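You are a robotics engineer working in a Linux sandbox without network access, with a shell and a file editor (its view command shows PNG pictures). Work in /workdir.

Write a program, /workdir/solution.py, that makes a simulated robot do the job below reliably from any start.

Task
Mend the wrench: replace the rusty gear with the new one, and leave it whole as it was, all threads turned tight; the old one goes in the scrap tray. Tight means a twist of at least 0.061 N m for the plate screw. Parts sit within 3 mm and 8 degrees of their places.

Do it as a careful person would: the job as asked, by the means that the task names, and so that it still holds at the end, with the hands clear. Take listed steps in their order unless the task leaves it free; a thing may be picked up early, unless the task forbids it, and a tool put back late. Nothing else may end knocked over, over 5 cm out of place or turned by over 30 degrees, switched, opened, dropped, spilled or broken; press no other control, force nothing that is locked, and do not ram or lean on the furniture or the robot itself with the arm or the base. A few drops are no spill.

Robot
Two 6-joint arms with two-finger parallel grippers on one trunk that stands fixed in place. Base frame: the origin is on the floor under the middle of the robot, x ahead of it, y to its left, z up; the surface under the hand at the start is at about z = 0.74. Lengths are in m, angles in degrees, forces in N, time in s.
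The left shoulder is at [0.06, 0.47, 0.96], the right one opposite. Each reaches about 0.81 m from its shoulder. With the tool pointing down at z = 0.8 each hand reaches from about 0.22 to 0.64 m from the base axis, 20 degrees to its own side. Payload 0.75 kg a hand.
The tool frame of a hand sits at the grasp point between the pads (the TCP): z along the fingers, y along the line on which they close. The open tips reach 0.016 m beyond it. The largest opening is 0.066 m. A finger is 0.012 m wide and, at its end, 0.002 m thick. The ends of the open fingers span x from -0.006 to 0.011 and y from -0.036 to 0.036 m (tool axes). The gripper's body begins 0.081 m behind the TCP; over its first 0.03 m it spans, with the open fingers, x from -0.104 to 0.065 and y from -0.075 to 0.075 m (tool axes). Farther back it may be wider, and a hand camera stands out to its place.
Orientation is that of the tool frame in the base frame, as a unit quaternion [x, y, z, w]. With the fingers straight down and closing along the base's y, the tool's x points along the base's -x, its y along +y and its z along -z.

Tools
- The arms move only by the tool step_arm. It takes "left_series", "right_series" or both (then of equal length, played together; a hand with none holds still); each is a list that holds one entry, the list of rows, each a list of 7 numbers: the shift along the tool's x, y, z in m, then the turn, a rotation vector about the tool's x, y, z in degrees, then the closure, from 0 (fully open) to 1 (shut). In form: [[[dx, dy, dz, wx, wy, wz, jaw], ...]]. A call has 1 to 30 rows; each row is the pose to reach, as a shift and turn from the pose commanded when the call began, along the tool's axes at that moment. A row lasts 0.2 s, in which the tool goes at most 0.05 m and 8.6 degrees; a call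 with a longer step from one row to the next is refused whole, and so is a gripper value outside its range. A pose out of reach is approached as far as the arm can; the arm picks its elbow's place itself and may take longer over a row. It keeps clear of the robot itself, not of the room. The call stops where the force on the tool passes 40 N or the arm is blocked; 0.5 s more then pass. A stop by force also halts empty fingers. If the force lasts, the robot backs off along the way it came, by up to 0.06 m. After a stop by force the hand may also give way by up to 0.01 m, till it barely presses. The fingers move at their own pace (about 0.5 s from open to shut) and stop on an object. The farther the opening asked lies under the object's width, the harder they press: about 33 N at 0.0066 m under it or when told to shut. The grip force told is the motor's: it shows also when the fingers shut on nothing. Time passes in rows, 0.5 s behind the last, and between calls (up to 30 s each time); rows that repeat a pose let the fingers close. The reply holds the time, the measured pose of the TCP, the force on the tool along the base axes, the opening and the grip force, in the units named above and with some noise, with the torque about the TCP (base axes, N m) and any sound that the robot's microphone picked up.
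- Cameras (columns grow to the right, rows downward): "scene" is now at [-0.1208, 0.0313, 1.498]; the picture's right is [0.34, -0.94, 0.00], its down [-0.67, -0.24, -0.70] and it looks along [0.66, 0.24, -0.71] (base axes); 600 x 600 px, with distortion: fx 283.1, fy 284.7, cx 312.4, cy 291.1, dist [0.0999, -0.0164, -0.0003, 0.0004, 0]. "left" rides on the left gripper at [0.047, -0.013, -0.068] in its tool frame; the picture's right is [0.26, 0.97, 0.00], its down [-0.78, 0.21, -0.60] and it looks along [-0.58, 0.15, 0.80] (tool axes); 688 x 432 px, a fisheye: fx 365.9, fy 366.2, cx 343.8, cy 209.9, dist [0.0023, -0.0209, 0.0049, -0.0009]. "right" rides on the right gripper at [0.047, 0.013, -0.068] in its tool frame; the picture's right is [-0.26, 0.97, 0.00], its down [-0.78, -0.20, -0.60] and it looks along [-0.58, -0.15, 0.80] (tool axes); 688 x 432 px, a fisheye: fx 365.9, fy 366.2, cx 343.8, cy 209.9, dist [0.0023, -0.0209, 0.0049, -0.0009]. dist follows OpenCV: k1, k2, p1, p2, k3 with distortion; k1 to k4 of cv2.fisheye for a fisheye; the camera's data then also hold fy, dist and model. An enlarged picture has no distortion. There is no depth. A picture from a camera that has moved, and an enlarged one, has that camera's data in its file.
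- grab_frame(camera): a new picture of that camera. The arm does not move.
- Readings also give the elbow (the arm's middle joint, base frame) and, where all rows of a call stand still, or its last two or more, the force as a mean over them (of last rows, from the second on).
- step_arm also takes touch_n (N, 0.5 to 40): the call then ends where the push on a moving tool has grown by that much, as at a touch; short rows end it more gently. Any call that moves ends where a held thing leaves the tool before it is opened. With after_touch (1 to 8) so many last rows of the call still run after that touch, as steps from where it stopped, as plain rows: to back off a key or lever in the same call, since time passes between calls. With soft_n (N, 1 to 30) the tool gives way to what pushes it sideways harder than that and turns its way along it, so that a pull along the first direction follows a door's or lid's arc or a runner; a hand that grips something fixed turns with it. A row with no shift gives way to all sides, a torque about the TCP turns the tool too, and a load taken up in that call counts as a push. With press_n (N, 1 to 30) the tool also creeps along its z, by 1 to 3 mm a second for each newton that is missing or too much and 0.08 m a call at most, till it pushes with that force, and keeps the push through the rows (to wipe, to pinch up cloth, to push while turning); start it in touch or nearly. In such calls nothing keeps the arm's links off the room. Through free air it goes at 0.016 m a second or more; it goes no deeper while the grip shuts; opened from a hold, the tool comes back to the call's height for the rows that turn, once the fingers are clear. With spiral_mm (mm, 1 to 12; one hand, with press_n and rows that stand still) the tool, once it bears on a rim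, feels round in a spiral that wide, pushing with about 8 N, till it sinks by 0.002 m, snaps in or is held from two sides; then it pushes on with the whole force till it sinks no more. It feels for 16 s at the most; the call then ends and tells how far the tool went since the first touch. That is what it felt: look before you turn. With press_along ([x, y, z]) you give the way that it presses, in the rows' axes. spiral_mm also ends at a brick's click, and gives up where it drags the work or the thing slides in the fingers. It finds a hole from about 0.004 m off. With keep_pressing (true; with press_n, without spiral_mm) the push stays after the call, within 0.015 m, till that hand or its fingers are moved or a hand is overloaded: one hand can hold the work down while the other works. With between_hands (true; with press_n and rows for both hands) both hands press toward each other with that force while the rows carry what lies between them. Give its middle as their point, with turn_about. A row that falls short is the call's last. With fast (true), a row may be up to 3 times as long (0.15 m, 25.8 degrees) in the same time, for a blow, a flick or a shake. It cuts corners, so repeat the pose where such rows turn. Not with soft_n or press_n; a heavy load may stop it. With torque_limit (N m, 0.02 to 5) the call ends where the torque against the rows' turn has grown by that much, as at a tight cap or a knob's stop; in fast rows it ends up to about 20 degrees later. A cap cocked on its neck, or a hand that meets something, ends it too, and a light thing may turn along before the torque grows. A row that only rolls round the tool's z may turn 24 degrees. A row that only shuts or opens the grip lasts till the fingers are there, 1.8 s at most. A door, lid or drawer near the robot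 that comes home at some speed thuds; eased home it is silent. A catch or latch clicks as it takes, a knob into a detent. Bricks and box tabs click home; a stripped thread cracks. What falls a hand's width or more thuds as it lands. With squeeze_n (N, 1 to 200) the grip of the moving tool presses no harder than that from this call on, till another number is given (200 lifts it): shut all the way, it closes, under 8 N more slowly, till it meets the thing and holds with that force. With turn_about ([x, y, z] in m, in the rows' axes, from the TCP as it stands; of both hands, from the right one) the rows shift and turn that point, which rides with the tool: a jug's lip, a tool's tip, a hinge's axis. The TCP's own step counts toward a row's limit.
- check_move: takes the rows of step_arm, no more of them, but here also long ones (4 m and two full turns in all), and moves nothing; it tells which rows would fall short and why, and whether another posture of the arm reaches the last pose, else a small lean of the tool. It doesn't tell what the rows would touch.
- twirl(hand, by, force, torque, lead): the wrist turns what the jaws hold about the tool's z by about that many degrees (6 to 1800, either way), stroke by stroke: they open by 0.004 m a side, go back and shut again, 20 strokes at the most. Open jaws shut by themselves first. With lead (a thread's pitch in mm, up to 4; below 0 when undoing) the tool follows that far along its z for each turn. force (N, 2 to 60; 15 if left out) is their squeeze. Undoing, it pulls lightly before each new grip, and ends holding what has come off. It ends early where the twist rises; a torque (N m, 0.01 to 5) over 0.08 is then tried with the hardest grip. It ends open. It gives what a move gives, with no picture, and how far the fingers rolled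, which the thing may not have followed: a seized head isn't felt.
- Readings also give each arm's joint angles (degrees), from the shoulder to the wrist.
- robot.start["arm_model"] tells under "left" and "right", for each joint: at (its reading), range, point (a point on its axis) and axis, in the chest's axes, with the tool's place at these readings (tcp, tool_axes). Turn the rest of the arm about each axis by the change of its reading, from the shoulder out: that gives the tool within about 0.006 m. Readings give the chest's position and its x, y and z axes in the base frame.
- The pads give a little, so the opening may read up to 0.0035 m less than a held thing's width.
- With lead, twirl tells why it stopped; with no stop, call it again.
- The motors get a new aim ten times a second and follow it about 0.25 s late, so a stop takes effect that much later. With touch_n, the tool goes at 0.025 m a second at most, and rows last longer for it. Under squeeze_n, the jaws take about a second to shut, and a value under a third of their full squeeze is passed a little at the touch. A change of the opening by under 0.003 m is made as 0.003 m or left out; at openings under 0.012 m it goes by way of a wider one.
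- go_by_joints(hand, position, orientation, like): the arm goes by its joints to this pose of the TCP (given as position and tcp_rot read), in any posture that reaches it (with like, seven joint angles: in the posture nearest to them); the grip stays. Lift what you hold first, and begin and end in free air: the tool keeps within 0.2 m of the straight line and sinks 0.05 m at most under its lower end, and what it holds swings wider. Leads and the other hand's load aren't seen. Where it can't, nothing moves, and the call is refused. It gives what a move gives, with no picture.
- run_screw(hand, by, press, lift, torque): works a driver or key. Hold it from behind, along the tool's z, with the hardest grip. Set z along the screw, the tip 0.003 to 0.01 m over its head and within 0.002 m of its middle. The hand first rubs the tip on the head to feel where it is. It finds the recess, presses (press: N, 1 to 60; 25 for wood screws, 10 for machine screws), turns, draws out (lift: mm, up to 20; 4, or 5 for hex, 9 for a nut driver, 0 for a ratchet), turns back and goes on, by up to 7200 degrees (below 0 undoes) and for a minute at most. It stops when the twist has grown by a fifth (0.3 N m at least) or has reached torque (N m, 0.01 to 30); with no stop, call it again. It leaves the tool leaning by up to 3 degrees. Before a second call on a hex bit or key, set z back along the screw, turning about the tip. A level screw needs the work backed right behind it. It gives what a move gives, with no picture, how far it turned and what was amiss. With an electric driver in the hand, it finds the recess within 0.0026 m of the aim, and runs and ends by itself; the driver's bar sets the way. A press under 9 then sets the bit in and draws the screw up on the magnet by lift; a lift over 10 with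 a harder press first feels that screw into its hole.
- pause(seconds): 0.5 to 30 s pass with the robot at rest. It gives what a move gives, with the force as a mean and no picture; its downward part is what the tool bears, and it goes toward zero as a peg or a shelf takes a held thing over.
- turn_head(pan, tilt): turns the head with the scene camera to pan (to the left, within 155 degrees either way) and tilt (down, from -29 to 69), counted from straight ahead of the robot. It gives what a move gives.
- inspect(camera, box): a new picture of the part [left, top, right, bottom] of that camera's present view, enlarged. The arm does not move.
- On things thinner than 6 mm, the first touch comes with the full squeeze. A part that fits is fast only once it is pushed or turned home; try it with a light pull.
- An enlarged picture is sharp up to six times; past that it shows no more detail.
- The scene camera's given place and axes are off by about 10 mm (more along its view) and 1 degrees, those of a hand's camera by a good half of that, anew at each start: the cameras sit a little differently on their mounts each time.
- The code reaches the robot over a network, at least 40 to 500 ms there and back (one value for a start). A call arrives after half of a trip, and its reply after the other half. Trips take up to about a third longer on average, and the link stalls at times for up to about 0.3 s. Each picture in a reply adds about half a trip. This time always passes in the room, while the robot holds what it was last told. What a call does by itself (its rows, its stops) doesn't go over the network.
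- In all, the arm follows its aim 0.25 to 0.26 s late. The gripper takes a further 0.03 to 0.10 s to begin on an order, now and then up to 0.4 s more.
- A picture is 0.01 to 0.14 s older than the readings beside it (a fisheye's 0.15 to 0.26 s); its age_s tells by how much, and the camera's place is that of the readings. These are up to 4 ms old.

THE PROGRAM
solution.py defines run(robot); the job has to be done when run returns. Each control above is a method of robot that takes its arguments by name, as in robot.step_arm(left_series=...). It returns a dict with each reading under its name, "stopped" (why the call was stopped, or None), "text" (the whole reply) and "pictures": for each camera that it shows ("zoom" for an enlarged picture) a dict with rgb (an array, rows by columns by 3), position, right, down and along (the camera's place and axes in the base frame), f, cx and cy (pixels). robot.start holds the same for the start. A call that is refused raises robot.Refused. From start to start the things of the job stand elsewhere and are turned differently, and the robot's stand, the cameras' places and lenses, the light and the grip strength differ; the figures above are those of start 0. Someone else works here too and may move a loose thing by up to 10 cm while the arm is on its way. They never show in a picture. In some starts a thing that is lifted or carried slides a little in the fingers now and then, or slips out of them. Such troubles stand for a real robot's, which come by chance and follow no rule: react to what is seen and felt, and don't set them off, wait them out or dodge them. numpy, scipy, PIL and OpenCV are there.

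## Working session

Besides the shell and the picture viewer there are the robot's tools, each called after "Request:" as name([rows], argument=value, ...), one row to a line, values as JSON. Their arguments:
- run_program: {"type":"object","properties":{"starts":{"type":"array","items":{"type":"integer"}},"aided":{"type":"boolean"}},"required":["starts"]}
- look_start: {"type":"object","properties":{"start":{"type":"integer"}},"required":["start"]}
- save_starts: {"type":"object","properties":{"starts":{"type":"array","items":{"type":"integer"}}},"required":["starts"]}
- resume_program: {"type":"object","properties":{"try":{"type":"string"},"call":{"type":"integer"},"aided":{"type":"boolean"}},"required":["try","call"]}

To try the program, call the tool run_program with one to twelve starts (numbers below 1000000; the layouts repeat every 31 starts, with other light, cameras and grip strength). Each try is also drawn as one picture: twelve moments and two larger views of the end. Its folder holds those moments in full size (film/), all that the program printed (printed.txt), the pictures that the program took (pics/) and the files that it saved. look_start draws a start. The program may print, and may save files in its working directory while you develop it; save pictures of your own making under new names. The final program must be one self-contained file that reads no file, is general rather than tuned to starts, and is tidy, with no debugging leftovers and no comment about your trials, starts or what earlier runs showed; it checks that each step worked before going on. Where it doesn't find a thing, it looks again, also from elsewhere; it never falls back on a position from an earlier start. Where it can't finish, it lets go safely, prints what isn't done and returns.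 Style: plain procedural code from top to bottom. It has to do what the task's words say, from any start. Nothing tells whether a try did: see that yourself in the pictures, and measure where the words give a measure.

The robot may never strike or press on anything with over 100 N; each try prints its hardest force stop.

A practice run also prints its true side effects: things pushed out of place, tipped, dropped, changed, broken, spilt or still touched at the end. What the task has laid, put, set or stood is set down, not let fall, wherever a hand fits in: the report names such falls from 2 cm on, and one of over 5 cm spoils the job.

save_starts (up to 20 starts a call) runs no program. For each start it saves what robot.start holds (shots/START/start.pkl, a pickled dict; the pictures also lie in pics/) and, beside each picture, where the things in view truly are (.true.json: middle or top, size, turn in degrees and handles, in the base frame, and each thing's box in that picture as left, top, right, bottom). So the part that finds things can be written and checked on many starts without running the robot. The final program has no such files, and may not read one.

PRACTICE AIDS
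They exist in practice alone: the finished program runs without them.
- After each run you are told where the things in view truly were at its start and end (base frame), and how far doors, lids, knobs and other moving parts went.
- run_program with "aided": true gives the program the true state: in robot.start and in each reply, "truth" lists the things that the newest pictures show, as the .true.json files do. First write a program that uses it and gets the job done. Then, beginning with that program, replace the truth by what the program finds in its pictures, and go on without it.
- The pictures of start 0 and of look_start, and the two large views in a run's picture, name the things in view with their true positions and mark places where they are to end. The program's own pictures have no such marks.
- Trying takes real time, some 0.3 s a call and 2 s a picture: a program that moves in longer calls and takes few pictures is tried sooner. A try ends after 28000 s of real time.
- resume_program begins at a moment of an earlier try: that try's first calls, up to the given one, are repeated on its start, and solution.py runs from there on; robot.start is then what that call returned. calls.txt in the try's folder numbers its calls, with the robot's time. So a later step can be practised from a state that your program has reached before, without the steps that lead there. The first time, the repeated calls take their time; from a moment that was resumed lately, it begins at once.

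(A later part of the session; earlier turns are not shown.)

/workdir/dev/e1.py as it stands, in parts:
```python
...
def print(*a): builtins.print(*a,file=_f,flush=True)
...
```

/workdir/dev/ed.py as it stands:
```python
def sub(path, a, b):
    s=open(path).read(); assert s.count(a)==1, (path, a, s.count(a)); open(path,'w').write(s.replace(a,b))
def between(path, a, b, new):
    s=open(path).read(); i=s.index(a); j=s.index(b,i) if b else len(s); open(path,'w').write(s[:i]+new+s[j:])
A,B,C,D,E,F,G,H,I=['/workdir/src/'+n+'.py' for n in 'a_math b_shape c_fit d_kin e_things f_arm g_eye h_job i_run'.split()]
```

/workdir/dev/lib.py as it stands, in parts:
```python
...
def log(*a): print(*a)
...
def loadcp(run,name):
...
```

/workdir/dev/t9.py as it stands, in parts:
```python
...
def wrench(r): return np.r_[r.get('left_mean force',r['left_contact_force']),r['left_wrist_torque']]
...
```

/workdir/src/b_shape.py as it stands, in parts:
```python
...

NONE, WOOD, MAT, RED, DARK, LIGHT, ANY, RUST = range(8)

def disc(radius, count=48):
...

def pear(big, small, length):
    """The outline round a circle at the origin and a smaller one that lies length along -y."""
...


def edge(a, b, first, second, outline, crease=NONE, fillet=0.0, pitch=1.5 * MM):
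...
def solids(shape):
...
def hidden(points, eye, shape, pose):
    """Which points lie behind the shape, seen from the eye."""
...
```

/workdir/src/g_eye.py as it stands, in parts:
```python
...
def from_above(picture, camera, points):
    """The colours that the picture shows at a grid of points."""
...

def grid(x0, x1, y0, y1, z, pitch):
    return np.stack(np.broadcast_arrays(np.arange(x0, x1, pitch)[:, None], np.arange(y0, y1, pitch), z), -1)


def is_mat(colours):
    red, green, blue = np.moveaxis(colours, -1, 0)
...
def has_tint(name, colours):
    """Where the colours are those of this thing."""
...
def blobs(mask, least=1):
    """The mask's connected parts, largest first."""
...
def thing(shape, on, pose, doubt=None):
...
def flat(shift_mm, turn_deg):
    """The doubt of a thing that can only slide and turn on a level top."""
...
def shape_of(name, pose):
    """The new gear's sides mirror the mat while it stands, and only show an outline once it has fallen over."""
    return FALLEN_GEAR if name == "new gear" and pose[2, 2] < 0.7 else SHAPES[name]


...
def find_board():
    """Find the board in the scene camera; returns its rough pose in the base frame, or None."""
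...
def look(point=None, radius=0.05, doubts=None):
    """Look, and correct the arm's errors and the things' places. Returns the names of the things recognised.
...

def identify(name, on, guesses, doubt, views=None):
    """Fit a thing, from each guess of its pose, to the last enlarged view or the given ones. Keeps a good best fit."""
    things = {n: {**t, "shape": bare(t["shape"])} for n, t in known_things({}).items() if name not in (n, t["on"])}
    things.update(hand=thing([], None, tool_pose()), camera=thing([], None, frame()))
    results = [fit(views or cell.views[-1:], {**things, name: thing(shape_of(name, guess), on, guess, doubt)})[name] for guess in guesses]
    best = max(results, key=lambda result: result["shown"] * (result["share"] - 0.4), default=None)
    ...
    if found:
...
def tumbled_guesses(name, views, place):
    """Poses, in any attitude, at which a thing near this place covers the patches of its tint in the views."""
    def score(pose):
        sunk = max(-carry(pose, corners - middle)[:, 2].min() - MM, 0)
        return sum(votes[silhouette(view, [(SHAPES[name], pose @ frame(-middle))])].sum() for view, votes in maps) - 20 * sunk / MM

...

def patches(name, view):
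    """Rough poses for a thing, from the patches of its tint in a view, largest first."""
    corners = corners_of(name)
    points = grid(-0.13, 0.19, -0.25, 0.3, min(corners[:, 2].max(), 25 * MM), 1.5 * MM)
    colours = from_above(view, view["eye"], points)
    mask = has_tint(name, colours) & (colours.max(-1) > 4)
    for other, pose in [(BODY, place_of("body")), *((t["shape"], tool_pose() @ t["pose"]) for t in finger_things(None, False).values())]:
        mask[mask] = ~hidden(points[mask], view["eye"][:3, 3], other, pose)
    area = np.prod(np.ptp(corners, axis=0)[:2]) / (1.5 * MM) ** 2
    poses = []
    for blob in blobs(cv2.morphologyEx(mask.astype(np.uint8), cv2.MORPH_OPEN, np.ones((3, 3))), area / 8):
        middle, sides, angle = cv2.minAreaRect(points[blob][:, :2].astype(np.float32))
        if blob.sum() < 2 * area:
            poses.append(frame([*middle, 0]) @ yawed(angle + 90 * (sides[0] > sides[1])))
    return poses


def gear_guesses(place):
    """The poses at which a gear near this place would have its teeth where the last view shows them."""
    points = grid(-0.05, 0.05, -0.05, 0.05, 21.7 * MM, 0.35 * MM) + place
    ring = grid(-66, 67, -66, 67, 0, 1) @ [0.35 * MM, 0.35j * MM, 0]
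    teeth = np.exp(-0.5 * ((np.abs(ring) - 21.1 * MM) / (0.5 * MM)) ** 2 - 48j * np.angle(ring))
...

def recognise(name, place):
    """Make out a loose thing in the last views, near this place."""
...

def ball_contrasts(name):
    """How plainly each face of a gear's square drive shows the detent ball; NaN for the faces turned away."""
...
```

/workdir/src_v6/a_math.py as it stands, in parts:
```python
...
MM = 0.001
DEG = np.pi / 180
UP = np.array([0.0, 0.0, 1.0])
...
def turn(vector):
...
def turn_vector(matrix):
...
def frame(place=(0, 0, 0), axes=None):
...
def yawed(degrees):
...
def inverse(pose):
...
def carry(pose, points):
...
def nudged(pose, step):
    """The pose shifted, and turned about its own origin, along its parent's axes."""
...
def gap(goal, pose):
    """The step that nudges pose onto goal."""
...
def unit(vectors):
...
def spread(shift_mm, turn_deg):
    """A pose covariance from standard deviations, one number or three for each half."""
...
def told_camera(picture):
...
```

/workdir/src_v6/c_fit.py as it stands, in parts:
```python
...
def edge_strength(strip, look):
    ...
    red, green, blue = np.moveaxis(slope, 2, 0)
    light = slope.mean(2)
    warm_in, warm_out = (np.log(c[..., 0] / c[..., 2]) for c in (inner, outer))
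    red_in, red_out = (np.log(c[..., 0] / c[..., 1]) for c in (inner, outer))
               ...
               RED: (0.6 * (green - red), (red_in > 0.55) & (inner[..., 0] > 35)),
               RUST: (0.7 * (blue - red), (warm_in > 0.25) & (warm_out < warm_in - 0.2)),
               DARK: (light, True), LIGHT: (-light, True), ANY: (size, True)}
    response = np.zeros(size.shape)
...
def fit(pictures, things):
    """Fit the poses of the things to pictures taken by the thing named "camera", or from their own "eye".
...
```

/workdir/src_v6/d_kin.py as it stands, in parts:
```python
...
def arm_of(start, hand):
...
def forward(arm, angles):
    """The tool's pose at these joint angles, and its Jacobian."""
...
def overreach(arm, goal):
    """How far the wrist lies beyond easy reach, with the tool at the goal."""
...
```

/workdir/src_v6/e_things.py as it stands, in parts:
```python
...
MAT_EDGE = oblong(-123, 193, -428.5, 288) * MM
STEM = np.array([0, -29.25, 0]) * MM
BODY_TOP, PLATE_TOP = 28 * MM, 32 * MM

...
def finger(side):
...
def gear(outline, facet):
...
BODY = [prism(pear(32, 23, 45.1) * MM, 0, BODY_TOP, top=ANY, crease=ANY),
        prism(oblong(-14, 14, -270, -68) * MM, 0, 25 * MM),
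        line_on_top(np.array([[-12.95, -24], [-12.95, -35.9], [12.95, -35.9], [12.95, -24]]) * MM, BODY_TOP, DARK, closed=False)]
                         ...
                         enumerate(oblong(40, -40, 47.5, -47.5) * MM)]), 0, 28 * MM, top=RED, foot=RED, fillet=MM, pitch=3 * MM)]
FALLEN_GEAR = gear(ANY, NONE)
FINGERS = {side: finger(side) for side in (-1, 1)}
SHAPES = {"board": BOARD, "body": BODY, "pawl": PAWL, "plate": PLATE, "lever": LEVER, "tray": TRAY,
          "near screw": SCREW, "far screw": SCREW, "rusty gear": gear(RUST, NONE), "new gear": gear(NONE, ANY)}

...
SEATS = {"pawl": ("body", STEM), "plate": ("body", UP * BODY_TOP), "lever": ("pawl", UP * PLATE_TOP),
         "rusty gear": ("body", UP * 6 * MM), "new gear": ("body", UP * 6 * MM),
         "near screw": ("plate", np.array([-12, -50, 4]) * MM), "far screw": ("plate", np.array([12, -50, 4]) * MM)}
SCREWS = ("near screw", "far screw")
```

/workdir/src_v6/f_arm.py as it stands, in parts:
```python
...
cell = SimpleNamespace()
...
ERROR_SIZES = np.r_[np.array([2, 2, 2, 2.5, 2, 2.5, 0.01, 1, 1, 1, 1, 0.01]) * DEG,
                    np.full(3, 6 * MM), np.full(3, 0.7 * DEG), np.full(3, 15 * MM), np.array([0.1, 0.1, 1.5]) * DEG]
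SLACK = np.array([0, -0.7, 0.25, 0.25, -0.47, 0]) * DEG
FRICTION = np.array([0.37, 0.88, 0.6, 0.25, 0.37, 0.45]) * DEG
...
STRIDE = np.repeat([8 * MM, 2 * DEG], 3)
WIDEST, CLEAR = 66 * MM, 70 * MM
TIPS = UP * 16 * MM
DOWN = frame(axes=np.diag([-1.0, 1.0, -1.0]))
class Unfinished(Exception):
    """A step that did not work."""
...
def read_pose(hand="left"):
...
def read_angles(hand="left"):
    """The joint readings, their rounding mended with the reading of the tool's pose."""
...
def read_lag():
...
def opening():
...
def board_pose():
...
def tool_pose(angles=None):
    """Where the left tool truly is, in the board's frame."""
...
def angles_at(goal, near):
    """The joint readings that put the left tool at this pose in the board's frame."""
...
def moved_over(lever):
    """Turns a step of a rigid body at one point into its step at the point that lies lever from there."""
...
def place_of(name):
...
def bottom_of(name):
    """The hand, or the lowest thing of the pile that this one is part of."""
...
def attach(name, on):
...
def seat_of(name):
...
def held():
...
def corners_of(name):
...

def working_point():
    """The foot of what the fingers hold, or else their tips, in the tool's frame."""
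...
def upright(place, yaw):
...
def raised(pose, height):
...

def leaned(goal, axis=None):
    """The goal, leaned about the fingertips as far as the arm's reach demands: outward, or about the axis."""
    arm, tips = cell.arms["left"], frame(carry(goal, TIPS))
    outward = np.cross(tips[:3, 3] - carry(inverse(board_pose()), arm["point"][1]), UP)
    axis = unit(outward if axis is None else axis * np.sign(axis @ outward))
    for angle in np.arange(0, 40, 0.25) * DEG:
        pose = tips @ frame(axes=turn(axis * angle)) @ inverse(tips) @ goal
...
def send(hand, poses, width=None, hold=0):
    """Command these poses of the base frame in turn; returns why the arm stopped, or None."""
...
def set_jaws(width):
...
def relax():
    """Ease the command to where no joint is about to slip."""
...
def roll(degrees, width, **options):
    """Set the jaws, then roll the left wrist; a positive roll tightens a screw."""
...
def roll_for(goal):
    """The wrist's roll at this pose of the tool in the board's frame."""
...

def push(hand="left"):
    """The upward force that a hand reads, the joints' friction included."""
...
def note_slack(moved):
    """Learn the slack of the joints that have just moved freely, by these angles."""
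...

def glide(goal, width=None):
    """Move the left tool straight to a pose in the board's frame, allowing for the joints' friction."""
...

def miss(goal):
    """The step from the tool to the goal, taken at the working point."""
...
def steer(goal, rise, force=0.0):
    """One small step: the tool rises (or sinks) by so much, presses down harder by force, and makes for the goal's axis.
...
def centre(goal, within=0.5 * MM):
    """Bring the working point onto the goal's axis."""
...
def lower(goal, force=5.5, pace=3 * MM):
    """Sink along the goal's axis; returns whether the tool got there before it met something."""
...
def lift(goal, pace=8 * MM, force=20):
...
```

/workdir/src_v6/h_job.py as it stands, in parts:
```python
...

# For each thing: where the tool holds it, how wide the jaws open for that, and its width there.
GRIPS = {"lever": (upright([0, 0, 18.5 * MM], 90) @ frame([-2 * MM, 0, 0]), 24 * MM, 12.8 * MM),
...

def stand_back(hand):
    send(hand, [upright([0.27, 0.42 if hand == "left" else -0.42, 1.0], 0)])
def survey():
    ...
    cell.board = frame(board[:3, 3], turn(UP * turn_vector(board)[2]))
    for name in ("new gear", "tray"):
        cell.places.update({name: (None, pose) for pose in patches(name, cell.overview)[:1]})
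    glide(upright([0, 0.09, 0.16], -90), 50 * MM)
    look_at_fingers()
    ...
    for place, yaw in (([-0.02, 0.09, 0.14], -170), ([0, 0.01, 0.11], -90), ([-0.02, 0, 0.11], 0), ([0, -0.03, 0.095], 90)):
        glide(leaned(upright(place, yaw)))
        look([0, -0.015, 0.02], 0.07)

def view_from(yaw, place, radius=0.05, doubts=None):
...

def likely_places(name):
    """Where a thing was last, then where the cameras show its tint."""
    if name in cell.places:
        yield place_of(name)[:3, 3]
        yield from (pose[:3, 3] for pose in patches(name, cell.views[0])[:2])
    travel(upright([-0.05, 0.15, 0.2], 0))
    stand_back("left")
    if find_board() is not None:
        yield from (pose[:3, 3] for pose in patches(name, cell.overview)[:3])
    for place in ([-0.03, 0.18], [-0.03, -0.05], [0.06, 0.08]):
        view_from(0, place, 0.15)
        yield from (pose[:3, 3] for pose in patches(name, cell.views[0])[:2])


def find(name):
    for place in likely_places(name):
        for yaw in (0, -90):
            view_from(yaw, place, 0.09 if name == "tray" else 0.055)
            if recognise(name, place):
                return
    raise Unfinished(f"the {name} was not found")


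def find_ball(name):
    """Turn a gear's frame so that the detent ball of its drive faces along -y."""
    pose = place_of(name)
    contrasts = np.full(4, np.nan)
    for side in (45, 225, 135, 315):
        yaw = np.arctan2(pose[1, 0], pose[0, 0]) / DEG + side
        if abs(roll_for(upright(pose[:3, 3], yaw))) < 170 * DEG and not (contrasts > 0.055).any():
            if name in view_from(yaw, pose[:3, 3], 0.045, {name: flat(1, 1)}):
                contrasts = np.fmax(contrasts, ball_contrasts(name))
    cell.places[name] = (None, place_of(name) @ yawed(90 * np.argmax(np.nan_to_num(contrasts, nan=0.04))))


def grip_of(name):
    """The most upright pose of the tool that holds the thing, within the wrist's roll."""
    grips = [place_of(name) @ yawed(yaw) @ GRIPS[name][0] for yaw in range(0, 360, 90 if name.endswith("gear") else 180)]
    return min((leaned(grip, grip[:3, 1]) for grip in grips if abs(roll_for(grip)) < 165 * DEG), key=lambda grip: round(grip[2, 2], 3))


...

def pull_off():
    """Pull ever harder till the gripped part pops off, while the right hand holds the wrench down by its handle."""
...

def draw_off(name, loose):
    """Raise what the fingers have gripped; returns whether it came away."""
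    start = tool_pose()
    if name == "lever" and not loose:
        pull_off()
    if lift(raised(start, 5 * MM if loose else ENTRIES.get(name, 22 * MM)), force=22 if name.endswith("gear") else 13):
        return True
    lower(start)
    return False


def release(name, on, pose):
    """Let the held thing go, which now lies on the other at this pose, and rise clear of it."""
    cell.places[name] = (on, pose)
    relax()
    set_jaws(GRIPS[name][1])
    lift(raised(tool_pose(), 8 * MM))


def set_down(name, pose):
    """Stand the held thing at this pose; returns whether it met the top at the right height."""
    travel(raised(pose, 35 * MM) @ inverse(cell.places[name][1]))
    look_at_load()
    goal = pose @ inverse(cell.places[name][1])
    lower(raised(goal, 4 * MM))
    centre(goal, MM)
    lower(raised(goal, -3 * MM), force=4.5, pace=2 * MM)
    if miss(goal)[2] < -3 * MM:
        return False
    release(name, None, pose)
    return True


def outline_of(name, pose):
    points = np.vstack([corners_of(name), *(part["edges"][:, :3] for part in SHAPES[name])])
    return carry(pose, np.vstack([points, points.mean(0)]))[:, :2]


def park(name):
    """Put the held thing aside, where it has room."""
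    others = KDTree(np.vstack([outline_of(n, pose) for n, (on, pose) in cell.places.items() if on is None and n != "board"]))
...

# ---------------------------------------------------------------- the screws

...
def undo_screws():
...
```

View /workdir/pics/m.png

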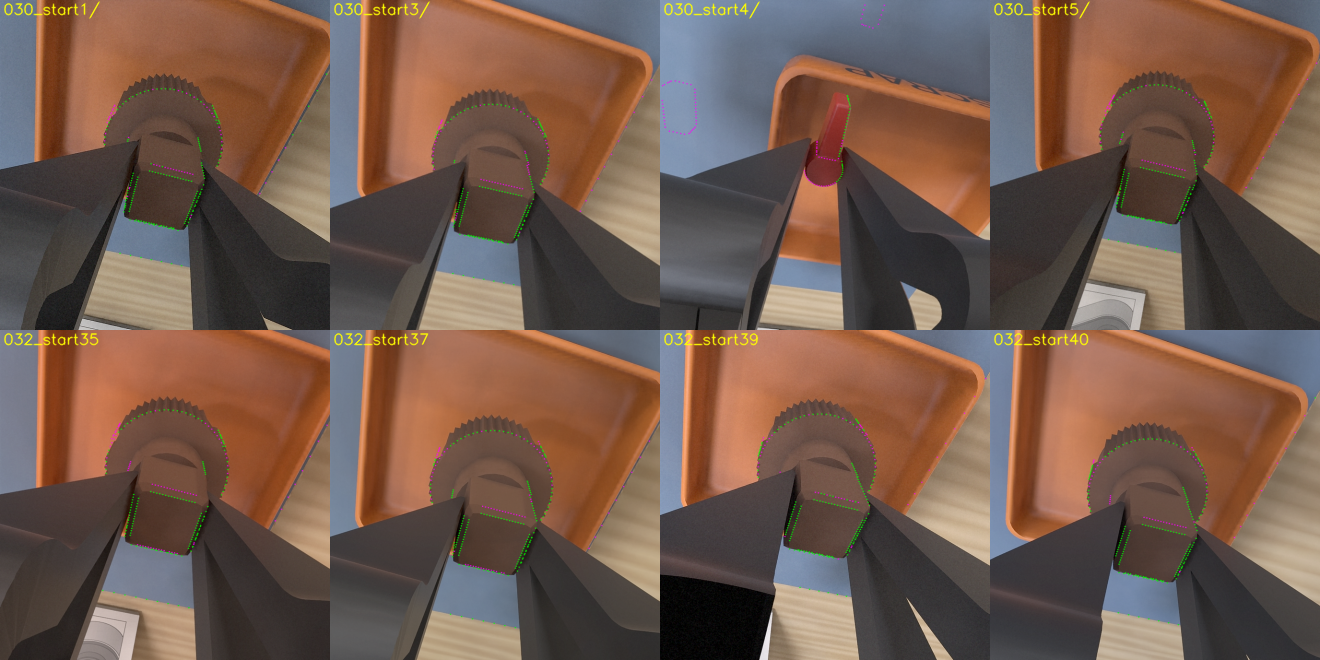

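```bash
cd /workdir; cp -r src src_v7; cat > dev/e2.py <<'EOF'
exec(open('/workdir/dev/ed.py').read())
# ---- looks and shapes
sub(B,"NONE, WOOD, MAT, RED, DARK, LIGHT, ANY, RUST = range(8)","NONE, WOOD, MAT, RED, DARK, ANY = range(6)")
sub(C,"""               RUST: (0.7 * (blue - red), (warm_in > 0.25) & (warm_out < warm_in - 0.2)),
               DARK: (light, True), LIGHT: (-light, True), ANY: (size, True)}""","""               DARK: (slope.mean(2), True), ANY: (size, True)}""")
sub(C,"    light = slope.mean(2)\n","")
sub(E,"FALLEN_GEAR = gear(ANY, NONE)\n","")
sub(E,'gear(RUST, NONE)','gear(ANY, NONE)')
sub(E,"BODY_TOP, PLATE_TOP = 28 * MM, 32 * MM","TABLE_TOP, BODY_TOP, PLATE_TOP = -12 * MM, 28 * MM, 32 * MM")
sub(G,'return FALLEN_GEAR if name','return SHAPES["rusty gear"] if name')
sub(G,'''def grid(x0, x1, y0, y1, z, pitch):
    return np.stack(np.broadcast_arrays(np.arange(x0, x1, pitch)[:, None], np.arange(y0, y1, pitch), z), -1)


''','')
sub(B,'''def pear(''','''def grid(x0, x1, y0, y1, z, pitch):
    return np.stack(np.broadcast_arrays(np.arange(x0, x1, pitch)[:, None], np.arange(y0, y1, pitch), z), -1)


def pear(''')
sub(E,'''FINGERS = {side: finger(side) for side in (-1, 1)}
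''','''FINGERS = {side: finger(side) for side in (-1, 1)}
PALM = np.vstack([*grid(-104, 66, -78, 79, -68, 13), *grid(20, 70, -37, 12, -52, 12)]) * MM
''')
# ---- arm
sub(F,"WIDEST, CLEAR = 66 * MM, 70 * MM","WIDEST, CLEAR, MARGIN = 66 * MM, 70 * MM, 14 * MM")
sub(F,'''def working_point():''','''def middle_of(name):
    return carry(place_of(name), corners_of(name).mean(0))


def is_loose(name):
    return name not in cell.places or cell.places[name][0] is None


def ground(points):
    """The height of the board, or of the table, under each point."""
    on_board = (points[..., :2] > MAT_EDGE.min(0) - 8 * MM) & (points[..., :2] < MAT_EDGE.max(0) + 8 * MM)
    return np.where(on_board.all(-1), 0, TABLE_TOP)


def skyline(points, margin, but=None):
    """The height of what stands within the margin of each point, leaving out one thing."""
    heights = ground(points)
    for name in cell.places:
        for part in solids(SHAPES[name]) if name != but and bottom_of(name) != "hand" else []:
            corners = carry(place_of(name), part["corners"])
            sides = ConvexHull(corners[:, :2]).equations
            near = (points[..., :2] @ sides[:, :2].T + sides[:, 2]).max(-1) < margin
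            heights[near] = np.maximum(heights[near], corners[:, 2].max())
    return heights


def lacking(poses, width, margin=MARGIN, but=None):
    """How far the tool must rise from each pose till the hand and its load clear everything by the margin."""
    fingers = [np.linspace(*np.split(shape[0]["corners"], 2), 7).reshape(-1, 3) + [0, side * width / 2, 0]
               for side, shape in FINGERS.items()]
    load = [carry(inverse(tool_pose()) @ place_of(n), corners_of(n)) for n in cell.places if bottom_of(n) == "hand"]
    points = np.array([carry(pose, np.vstack([PALM, *fingers, *load])) for pose in poses])
    return (skyline(points, margin, but) + margin - points[..., 2]).max(1)


def working_point():''')
sub(F,'''def leaned(goal, axis=None):
    """The goal, leaned about the fingertips as far as the arm's reach demands: outward, or about the axis."""
    arm, tips = cell.arms["left"], frame(carry(goal, TIPS))
    outward = np.cross(tips[:3, 3] - carry(inverse(board_pose()), arm["point"][1]), UP)
    axis = unit(outward if axis is None else axis * np.sign(axis @ outward))
''','''def leaned(goal):
    """The goal, leaned outward about the fingertips as far as the arm's reach demands."""
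    arm, tips = cell.arms["left"], frame(carry(goal, TIPS))
    axis = unit(np.cross(tips[:3, 3] - carry(inverse(board_pose()), arm["point"][1]), UP))
''')
sub(F,'''def push(hand="left"):''','''def within_reach(goal):
    """Whether the left arm can take this pose, and stay clear of a straight wrist and of the ends of its roll."""
    if overreach(cell.arms["left"], board_pose() @ goal) > 0:
        return False
    angles = angles_at(goal, np.r_[read_angles()[:3], 0, 70 * DEG, roll_for(goal)])
    return abs(angles[3]) < 75 * DEG and angles[4] > 15 * DEG and abs(angles[5]) < 165 * DEG


def push(hand="left"):''')
between(F,'def glide(goal','def miss(goal','''def way(goal):
    """The left tool's poses from where it is straight to a goal in the board's frame."""
    start = tool_pose()
    step = gap(goal, start)
    yaw = turn_vector(goal @ inverse(start))[2]
    yaw += 2 * np.pi * np.round((roll_for(goal) - read_angles()[5] - yaw) / (2 * np.pi))
    step[3:] = turn_vector(yawed(-yaw / DEG) @ goal @ inverse(start))
    pace = 12 * MM if held() else 25 * MM
    count = int(max(np.linalg.norm(step[:3]) / pace, abs(yaw) / (7.5 * DEG), np.linalg.norm(step[3:]) / (5 * DEG))) + 1
    return [nudged(nudged(start, step * part), np.r_[0, 0, 0, 0, 0, yaw * part])
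            for part in np.r_[np.arange(count), count - 0.25, count] / count]


def follow(poses, width=None):
    """Move the left tool along a way, allowing for the joints' friction."""
    angles, lag, commands = read_angles(), read_lag(), []
    for pose in poses[1:]:
        before, angles = angles, angles_at(pose, angles)
        share = np.clip(np.abs(angles - before) / (0.3 * DEG), 0, 1)
        lag += share * (cell.slack + np.sign(angles - before) * FRICTION - lag)
        commands.append(forward(cell.arms["left"], angles + lag)[0])
    send("left", commands, width, hold=1)
    note_slack(angles - before)


def glide(goal, width=None):
    follow(way(leaned(goal)), width)


def travel(goal, width=None):
    """Go to the goal, or as near above it as is safe, passing over all that is in the way. A load is carried low."""
    for extra in (0, 30 * MM):
        poses = way(leaned(goal))
        heights = np.array([carry(pose, TIPS)[2] for pose in poses])
        safe = heights + np.maximum(lacking(poses, width or opening()), 0)
        level = np.maximum(maximum_filter1d(safe, 3) if held() else np.maximum(safe, CLEAR), safe.max() * (extra > 0) + extra)
        level = np.minimum(np.maximum.accumulate(level), np.maximum.accumulate(level[::-1])[::-1])
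        end = leaned(raised(poses[-1], safe[-1] - heights[-1]))
        poses = [leaned(raised(pose, rise)) for pose, rise in zip(poses, level - heights)]
        if level[0] > heights[0] + 4 * MM:
            glide(poses[0])
        follow(poses, width)
        if np.linalg.norm(miss(poses[-1])[:3]) < 15 * MM:
            if level[-1] > safe[-1] + 4 * MM:
                glide(end)
            return


''')
# ---- eye
sub(G,'''        sunk = max(-carry(pose, corners - middle)[:, 2].min() - MM, 0)
''','''        points = carry(pose, corners - middle)
        sunk = max((ground(points) - points[:, 2]).max() - MM, 0)
''')
between(G,'def patches(','def gear_guesses','''def patches(name, view):
    """Rough poses for a thing, from the patches of its tint in a view, the large ones with mat round them first."""
    corners = corners_of(name)
    points = grid(-0.19, 0.19, -0.25, 0.32, min(corners[:, 2].max(), 22 * MM), 1.5 * MM)
    colours = from_above(view, view["eye"], points)
    mask = has_tint(name, colours) & (colours.max(-1) > 4)
    for other, pose in view.get("fingers", []) + [(BODY, place_of("body"))] * (name == "new gear"):
        mask[mask] = ~hidden(points[mask], view["eye"][:3, 3], other, pose)
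    area = np.prod(np.ptp(corners, axis=0)[:2]) / (1.5 * MM) ** 2
    found = []
    for blob in blobs(cv2.morphologyEx(mask.astype(np.uint8), cv2.MORPH_OPEN, np.ones((3, 3))), area / 8):
        middle, sides, angle = cv2.minAreaRect(points[blob][:, :2].astype(np.float32))
        around = (cv2.dilate(blob.astype(np.uint8), np.ones((21, 21))) > 0) & ~blob
        if blob.sum() < 2 * area:
            found.append((min(sides) * is_mat(colours[around]).mean(), frame([*middle, 0]) @ yawed(angle + 90 * (sides[0] > sides[1]))))
    return [pose for _, pose in sorted(found, key=lambda patch: -patch[0])]


''')
between(G,'def recognise(','def ball_contrasts','''def recognise(name, place, views):
    """Make out a loose thing that stands upright near this place."""
    if name.endswith("gear"):
        guesses = gear_guesses(place)
        top = from_above(views[-1], views[-1]["eye"], carry(guesses[0], grid(-5, 5, -5, 5, 55, 1) * MM))
        rusty = np.median(top[..., 0] / top[..., 2]) > 1.5
        return rusty == (name == "rusty gear") and identify(name, None, guesses, flat(0.4, 0.5), views)
    if name in cell.places and identify(name, None, [place_of(name)], spread([2, 2, 0.3], [0.5, 0.5, 3]), views):
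        return True
    corners = corners_of(name)
    middle = (corners.min(0) + corners.max(0)) / 2 * [1, 1, 0]
    guesses = [pose @ yawed(yaw) @ frame(-middle) for pose in patches(name, cell.views[0]) for yaw in (0, 180)
               if np.linalg.norm(pose[:2, 3] - place[:2]) < 45 * MM]
    return identify(name, None, guesses, flat(3, 6), views)


def socket_contrast(pose, views):
    """How much darker than its rim the middle of the hub's top is, for a lever at this pose."""
    face = grid(-5.5, 5.6, -5.5, 5.6, 13, 0.25)
    x, y = np.abs(face[..., 0]), np.abs(face[..., 1])
    middle, rim = (x < 2) & (y < 3.2), ((x > 3.2) | (y > 4.4)) & (np.hypot(x, y) < 5.8)
    shades = [np.log(from_above(view, view["eye"], carry(pose, face * MM))).mean(2) for view in views
              if unit(carry(inverse(pose), view["eye"][:3, 3]) - UP * 13 * MM)[2] > 0.18]
    return np.median([np.median(shade[rim]) - np.median(shade[middle]) for shade in shades] or 0.1)


''')
sub(G,'''def identify(name, on, guesses, doubt, views=None):
    """Fit a thing, from each guess of its pose, to the last enlarged view or the given ones. Keeps a good best fit."""''','''def identify(name, on, guesses, doubt, views):
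    """Fit a thing to the views from each guess of its pose, and keep the best fit if it is good."""''')
sub(G,"fit(views or cell.views[-1:], {","fit(views, {")
sub(G,"0.35 * MM) + place\n","0.35 * MM) + [*place[:2], 0]\n")
# ---- job
between(H,"# For each thing: where the tool holds it","def stand_back",'''# Where the fingers can pinch each thing: the point between the pads, the tool's yaws and the width there, in mm.
# The first pinch is the proper one for putting the thing in its place.
GEAR_PINCHES = [([0, 0, 43], range(-90, 270, 90), 18.6), ([0, 0, 11], range(0, 360, 10), 43)]
PINCHES = {"lever": [([0, 0, 7.5], [90], 12.8), ([0, 0, 7.5], [-90, 60, -60, 120, -120], 12.8), ([0, -9, 7], [0, 180], 31.3)],
           "plate": [([0, 0, 11], [-90], 34.2), ([0, 0, 11], range(-60, 270, 30), 34.2)],
           "rusty gear": GEAR_PINCHES, "new gear": GEAR_PINCHES}
PAD, PLAY = np.array([2, 0, 11]) * MM, 12 * MM
# How high over its seat a part first meets the wrench.
ENTRIES = {"lever": 10 * MM, "plate": 27 * MM, "new gear": 22 * MM}
SPOTS = [frame([x * MM, y * MM, 0]) for x, y in ((-75, -70), (0, 100), (-75, -140), (-20, 170), (-75, 60), (40, 120))]
# The plate's screws hang free if it lies on the two rails, or over the board's edge.
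PLATE_SPOTS = [frame([-80 * MM, 148 * MM, 8 * MM]), *(frame([-87 * MM, y * MM, 0]) @ yawed(-90) for y in (60, -60, 0, 225))]


def wake(robot):
    cell.robot, cell.reading, cell.board = robot, robot.start, None
    cell.arms = {hand: arm_of(robot.start, hand) for hand in ("left", "right")}
    cell.command = {hand: read_pose(hand) for hand in cell.arms}
    cell.jaw = {hand: 0.0 for hand in cell.arms}
    cell.mount = inverse(read_pose()) @ told_camera(robot.start["pictures"]["left"])
    cell.slack = SLACK.copy()
    cell.places = {"board": (None, frame()), "body": (None, frame())}
    cell.places.update({name: (on, frame(place)) for name, (on, place) in SEATS.items() if name != "new gear"})


''')
sub(H,'''    for name in ("new gear", "tray"):
        cell.places.update({name: (None, pose) for pose in patches(name, cell.overview)[:1]})
''','''    cell.errors, cell.error_doubt, cell.sightings, cell.trim = 0 * ERROR_SIZES, np.diag(ERROR_SIZES ** 2), [], np.zeros(3)
''')
sub(H,"        glide(leaned(upright(place, yaw)))\n","        glide(upright(place, yaw))\n")
between(H,"def likely_places","def pull_off",'''def likely_places(name):
    """Where a thing was last, then where the cameras show its tint."""
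    if name in cell.places:
        yield middle_of(name)
    yield from (pose[:3, 3] for pose in patches(name, cell.views[0] if name in cell.places else cell.overview)[:2])
    travel(upright([-0.05, 0.15, 0.2], 0))
    stand_back("left")
    if find_board() is not None:
        yield from (pose[:3, 3] for pose in patches(name, cell.overview)[:3])
    for place in ([-0.03, 0.18], [-0.06, -0.05], [0.06, 0.08]):
        view_from(0, place, 0.15)
        yield from (pose[:3, 3] for pose in patches(name, cell.views[0])[:2])


def make_out(name, place, sides):
    """Look at a place from so many sides at least; returns whether the thing lies there, in any attitude."""
    views, found = [], False
    for yaw in (0, -90, -170, 90):
        if not found:
            view_from(yaw, place, {"tray": 0.09, "plate": 0.07}.get(name, 0.06))
            views.append(cell.views[-1])
            found = len(views) >= sides and recognise(name, place, views[-sides:])
    if not found and name in SEATS:
        guesses = [seat_of(name) @ yawed(yaw) for yaw in range(-30, 60, 15)] + tumbled_guesses(name, views, place)
        found = identify(name, None, guesses, spread(1.5, 4), views)
    if found and name == "lever":
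        poses = [place_of(name), place_of(name) @ frame(UP * 13.3 * MM, turn([0, np.pi, 0]))]
        cell.places[name] = (None, min(poses, key=lambda pose: socket_contrast(pose, views)))
    return found


def find(name, sides=2):
    """Find how a loose thing lies."""
    if not any(make_out(name, place, sides) for place in likely_places(name)):
        raise Unfinished(f"the {name} was not found")
    if name in SEATS and np.linalg.norm(gap(seat_of(name), place_of(name))[:3]) < 1.5 * MM:
        attach(name, SEATS[name][0])


def find_ball(name):
    """Turn a gear's frame so that the detent ball of its drive faces along -y."""
    pose = place_of(name)
    contrasts = np.full(4, np.nan)
    for side in (45, 225, 135, 315):
        yaw = np.arctan2(pose[1, 0], pose[0, 0]) / DEG + side
        if abs(roll_for(upright(pose[:3, 3], yaw))) < 170 * DEG and not (contrasts > 0.055).any():
            if name in view_from(yaw, pose[:3, 3], 0.045, {name: flat(1, 1)}):
                contrasts = np.fmax(contrasts, ball_contrasts(name))
    on, pose = cell.places[name]
    cell.places[name] = (on, pose @ yawed(90 * np.argmax(np.nan_to_num(contrasts, nan=0.04))))


def grips_for(name):
    """The ways to grip a thing as it lies, with the jaws closing level; those that hold it squarest come first."""
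    grips = []
    for rank, (point, yaws, size) in enumerate(PINCHES[name][:None if is_loose(name) else 1]):
        for pinch in (upright(np.array(point) * MM, yaw) for yaw in yaws):
            _, across, along, place = (place_of(name) @ pinch)[:3].T
            level, slope = upright(place, np.arctan2(-across[0], across[1]) / DEG), np.arcsin(min(abs(across[2]), 1))
            if slope > 25 * DEG:
                continue
            square = np.arctan2(along @ level[:3, 0], along @ level[:3, 2])
            leans = sorted(np.arange(-45, 46, 3) * DEG, key=lambda lean: abs(lean - square))
            tools = [level @ frame(axes=turn([0, lean, 0])) @ frame(-PAD) for lean in leans]
            for lean, tool, lack in zip(leans, tools, lacking(tools, size * MM + PLAY, MM, name)):
                if lack < 4 * MM and within_reach(tool):
                    grips.append({"tool": raised(tool, max(lack, 0)), "pinch": pinch, "size": size * MM, "proper": rank == 0,
                                  "fault": (abs(lean - square) + slope) // (3 * DEG) + 5 * (rank > 0)})
                    break
    if not grips:
        raise Unfinished(f"the {name} lies where the fingers cannot grip it")
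    return sorted(grips, key=lambda grip: grip["fault"])


def look_at_load():
    """Find how the held thing lies in the fingers."""
    name = held()
    lever = moved_over(cell.places[name][1][:3, 3] - TIPS)
    doubts = {screw: flat(0.6, 0) for screw in SCREWS if cell.places[screw][0] == name}
    for doubt in (spread([1, 0.2, 1], [0.4, 2, 1]), spread([4, 0.3, 4], [0.6, 8, 2]), spread([8, 0.3, 8], [0.6, 20, 2])):
        if name in look(middle_of(name), 0.05, {name: lever @ doubt @ lever.T, **doubts}):
            return True
    return False


def hangs_straight(within):
    return look_at_load() and cell.places[held()][1][2, 2] < -np.cos(within)


def take(name, attempt=0):
    """Grip a thing and lift it off what it is on; returns the grip, or None if that failed."""
    if name == "plate" and not is_loose(name):
        undo_screws()
    for tall in ("tray", "new gear"):
        if tall != name and is_loose(tall):
            find(tall, sides=1)
    if is_loose(name):
        find(name)
        if name == "new gear" and place_of(name)[2, 2] > 0.9:
            find_ball(name)
    grips = grips_for(name)
    grip = grips[attempt // 2 % len(grips)]
    hold = inverse(place_of(name)) @ grip["tool"]
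    travel(grip["tool"], grip["size"] + PLAY)
    hover = -miss(grip["tool"])[2]
    if name not in look(middle_of(name), 0.05, {name: flat(1, 2)}) and is_loose(name):
        return None
    goal, was = place_of(name) @ hold, cell.places[name]
    centre(goal, 1.5 * MM)
    if lower(goal) or miss(goal)[2] > -2 * MM:
        centre(goal, MM)
        set_jaws(0)
        if abs(opening() - grip["size"]) < 2 * MM:
            take_hold(name, grip["pinch"])
            if draw_off(name, was[0] is None):
                return grip
            cell.places[name] = was
    set_jaws(grip["size"] + PLAY)
    lift(raised(goal, hover))
    return None


def take_hold(name, pinch):
    """Note that the thing is in the hand, squared up between the pads."""
    pose = inverse(tool_pose()) @ place_of(name) @ pinch
    pose = frame(pose[:3, 3] * [1, 0, 1], turn(np.cross(pose[:3, 1], [0, 1, 0])) @ pose[:3, :3])
    cell.places[name], cell.grip = ("hand", pose @ inverse(pinch)), opening()
    cell.places.update({screw: (name, frame(SEATS[screw][1])) for screw in SCREWS if name == "plate"})


''')
between(H,"def draw_off","# ---------------------------------------------------------------- the screws",'''def draw_off(name, loose):
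    """Raise what the fingers have gripped; returns whether it came away."""
    start = tool_pose()
    clear = raised(start, lacking([start], opening())[0] - MARGIN + 5 * MM)
    if name == "lever" and not loose:
        pull_off()
    if lift(clear, force=22 if name.endswith("gear") else 13):
        return True
    lower(start)
    return False


def release(name, on, pose):
    """Let the held thing go, which now lies on the other at this pose, and rise clear of it."""
    cell.places[name] = (on, pose)
    relax()
    set_jaws(cell.grip + PLAY)
    lift(raised(tool_pose(), 8 * MM))


def set_down(name, pose):
    """Stand the held thing, which hangs over this pose, there; returns whether it met the top at the right height."""
    goal = pose @ inverse(cell.places[name][1])
    lower(raised(goal, 4 * MM))
    centre(goal, MM)
    lower(raised(goal, -3 * MM), force=4.5, pace=2 * MM)
    if miss(goal)[2] < -3 * MM:
        return False
    release(name, None, pose)
    return True


def stance(name, spot):
    """The most upright pose in which the hand can stand the held thing at this spot, or None."""
    hold = cell.places[name][1]
    askew = np.arctan2(hold[0, 2], -hold[2, 2])
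    pinch = frame(carry(inverse(hold), PAD))
    for lean in np.linspace(1, 0, 10) * np.clip(askew, -45 * DEG, 45 * DEG):
        hanging = frame(axes=(DOWN @ frame(axes=turn([0, lean, 0])) @ hold)[:3, :3])
        hanging = raised(hanging, -carry(hanging, corners_of(name))[:, 2].min())
        for yaw in [-turn_vector(hanging)[2] / DEG] if name == "plate" else sorted(range(-180, 180, 30), key=abs):
            pose = spot @ yawed(yaw) @ hanging
            if within_reach(pose @ inverse(hold)) and lacking([pose @ inverse(hold)], opening(), 0)[0] < 9 * MM:
                return pose
    return None


def crowding(name, spot):
    """How many of a row of ever wider margins round a thing at this spot hold something else."""
    points = carry(spot, corners_of(name))
    return sum(skyline(points, margin * MM, "board").max() > 0 for margin in (0, 5, 10, 15, 20, 28))


def park(name):
    """Put the held thing aside, where it has room."""
    for spot in sorted(PLATE_SPOTS if name == "plate" else SPOTS, key=lambda spot: crowding(name, spot)):
        if stance(name, spot) is not None:
            travel(stance(name, spot) @ inverse(cell.places[name][1]))
            look_at_load()
            if stance(name, spot) is not None and set_down(name, stance(name, spot)):
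                return True
    raise Unfinished(f"no free place was found for the {name}")


def scrap(name):
    """Stand the held thing in the tray; returns whether that worked."""
    floor = frame(UP * 4 * MM) @ yawed(90)
    travel(frame(place_of("tray")[:3, 3]) @ floor @ inverse(cell.places[name][1]))
    return (hangs_straight(15 * DEG) and "tray" in look(middle_of("tray"), 0.12, {"tray": flat(3, 4)})
            and set_down(name, frame(place_of("tray")[:3, 3]) @ floor))


def seat(name):
    """Feed the held part into its place in the wrench, feeling round for the way in; returns whether it sits there."""
    def goal(height, aside=(0, 0)):
        return leaned(seat_of(name) @ frame([*aside, height]) @ inverse(cell.places[name][1]))

    entry = ENTRIES[name]
    travel(goal(entry))
    for aside in np.vstack([[0, 0], [0, 0], disc(0.8 * MM, 6), disc(1.5 * MM, 6)]):
        if not hangs_straight(5 * DEG):
            return False
        lower(goal(entry + 3 * MM, aside))
        centre(goal(0, aside), 0.4 * MM)
        for height in (entry - 4 * MM, 10 * MM, 0) if name == "plate" else (entry - 4 * MM, 0):
            lower(goal(height - MM, aside), force=4.5, pace=2 * MM)
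            centre(goal(0, aside), 0.6 * MM)
        if name == "lever" and miss(goal(0))[2] > -6 * MM:
            for _ in range(16):
                if "snap" not in cell.reading["text"] and push() < 33:
                    steer(goal(0, aside), 0, force=3)
        if miss(goal(0))[2] > -1.8 * MM:
            release(name, SEATS[name][0], frame(SEATS[name][1]))
            return sits(name)
        lift(goal(entry + 4 * MM))
    return False


def sits(name):
    """Look whether a part is in its place in the wrench."""
    if name not in view_from(0, middle_of(name), 0.06, {name: flat(0.5, 1)}):
        attach(name, None)
        find(name)
    return not is_loose(name)


def move(name, put):
    """Take a thing and put it somewhere. If it slips out of the fingers or lies askew in them, begin again."""
    for attempt in range(8):
        try:
            grip = take(name, attempt)
            if grip and grip["proper"] and grip["fault"] < 2 and put(name):
                return
            if held():
                park(name)
        except Dropped:
            cell.places[name] = (None, frame(place_of(name)[:3, 3] * [1, 1, 0]))
            glide(raised(tool_pose(), CLEAR))
    raise Unfinished(f"the {name} could not be moved")


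''')
EOF
python3 dev/e2.py; python3 - <<'E'
exec(open('/workdir/dev/lib.py').read())
for r in ('032_start35','032_start39','032_start40'):
    loadcp(r,'survey'); a=cell.arms['left']
    print(r,board_pose()[:3,3])
    for p,y in (([0,-.029,.0505],90),([0,0,.05],-90),([.075,.215,.058],0),([.093,-.03,.054],0),([-.075,-.14,.018],0),([-.075,-.07,.018],0),([0,.1,.018],0),([-.087,.225,.022],180)):
        g=upright(p,y); print(p,y,'over %.0f'%(overreach(a,board_pose()@g)/MM),(angles_at(leaned(g),np.r_[read_angles()[:3],0,70*DEG,roll_for(g)])/DEG).round(),within_reach(g))
E
```

```text
032_start35 [0.47 0.08 0.75]
[0, -0.029, 0.0505] 90 over -10 [ 46.  59.  44.  -2.  79. 137.] True
[0, 0, 0.05] -90 over -30 [ 44.  53.  55.  -2.  73. -45.] True
[0.075, 0.215, 0.058] 0 over -77 [20. 42. 75. -2. 64. 21.] True
[0.093, -0.03, 0.054] 0 over 60 [40. 63. 36. -2. 66. 42.] False
[-0.075, -0.14, 0.018] 0 over 28 [58. 66. 36. -2. 71. 60.] False
[-0.075, -0.07, 0.018] 0 over -29 [54. 56. 55. -2. 70. 56.] True
[0, 0.1, 0.018] 0 over -94 [35. 43. 81. -2. 57. 37.] True
[-0.087, 0.225, 0.022] 180 over -233 [  27.   23.  119.   -2.   39. -152.] True
032_start39 [0.38 0.09 0.75]
[0, -0.029, 0.0505] 90 over -78 [ 52.  42.  75.   2.  64. 145.] True
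[0, 0, 0.05] -90 over -101 [ 50.  38.  83.   1.  60. -37.] True
[0.075, 0.215, 0.058] 0 over -171 [ 23.  26. 103.   2.  51.  25.] True
[0.093, -0.03, 0.054] 0 over -16 [45. 56. 47.  2. 78. 47.] True
[-0.075, -0.14, 0.018] 0 over -22 [65. 58. 51.  2. 72. 67.] True
[-0.075, -0.07, 0.018] 0 over -85 [62. 45. 78.  2. 59. 64.] True
[0, 0.1, 0.018] 0 over -175 [ 42.  31. 104.   2.  46.  44.] True
[-0.087, 0.225, 0.022] 180 over -322 [  34.   13.  138.    1.   30. -143.] True
032_start40 [0.41 0.08 0.75]
[0, -0.029, 0.0505] 90 over -50 [ 50.  48.  65.  -1.  65. 138.] True
[0, 0, 0.05] -90 over -72 [ 48.  43.  73.  -1.  61. -44.] True
[0.075, 0.215, 0.058] 0 over -134 [22. 32. 93. -1. 52. 20.] True
[0.093, -0.03, 0.054] 0 over 15 [44. 62. 36. -1. 76. 42.] False
[-0.075, -0.14, 0.018] 0 over -1 [63. 65. 37. -1. 76. 61.] True
[-0.075, -0.07, 0.018] 0 over -62 [59. 49. 69. -1. 59. 57.] True
[0, 0.1, 0.018] 0 over -143 [40. 36. 96. -1. 46. 38.] True
[-0.087, 0.225, 0.022] 180 over -286 [  32.   17.  131.   -1.   29. -150.] True
```

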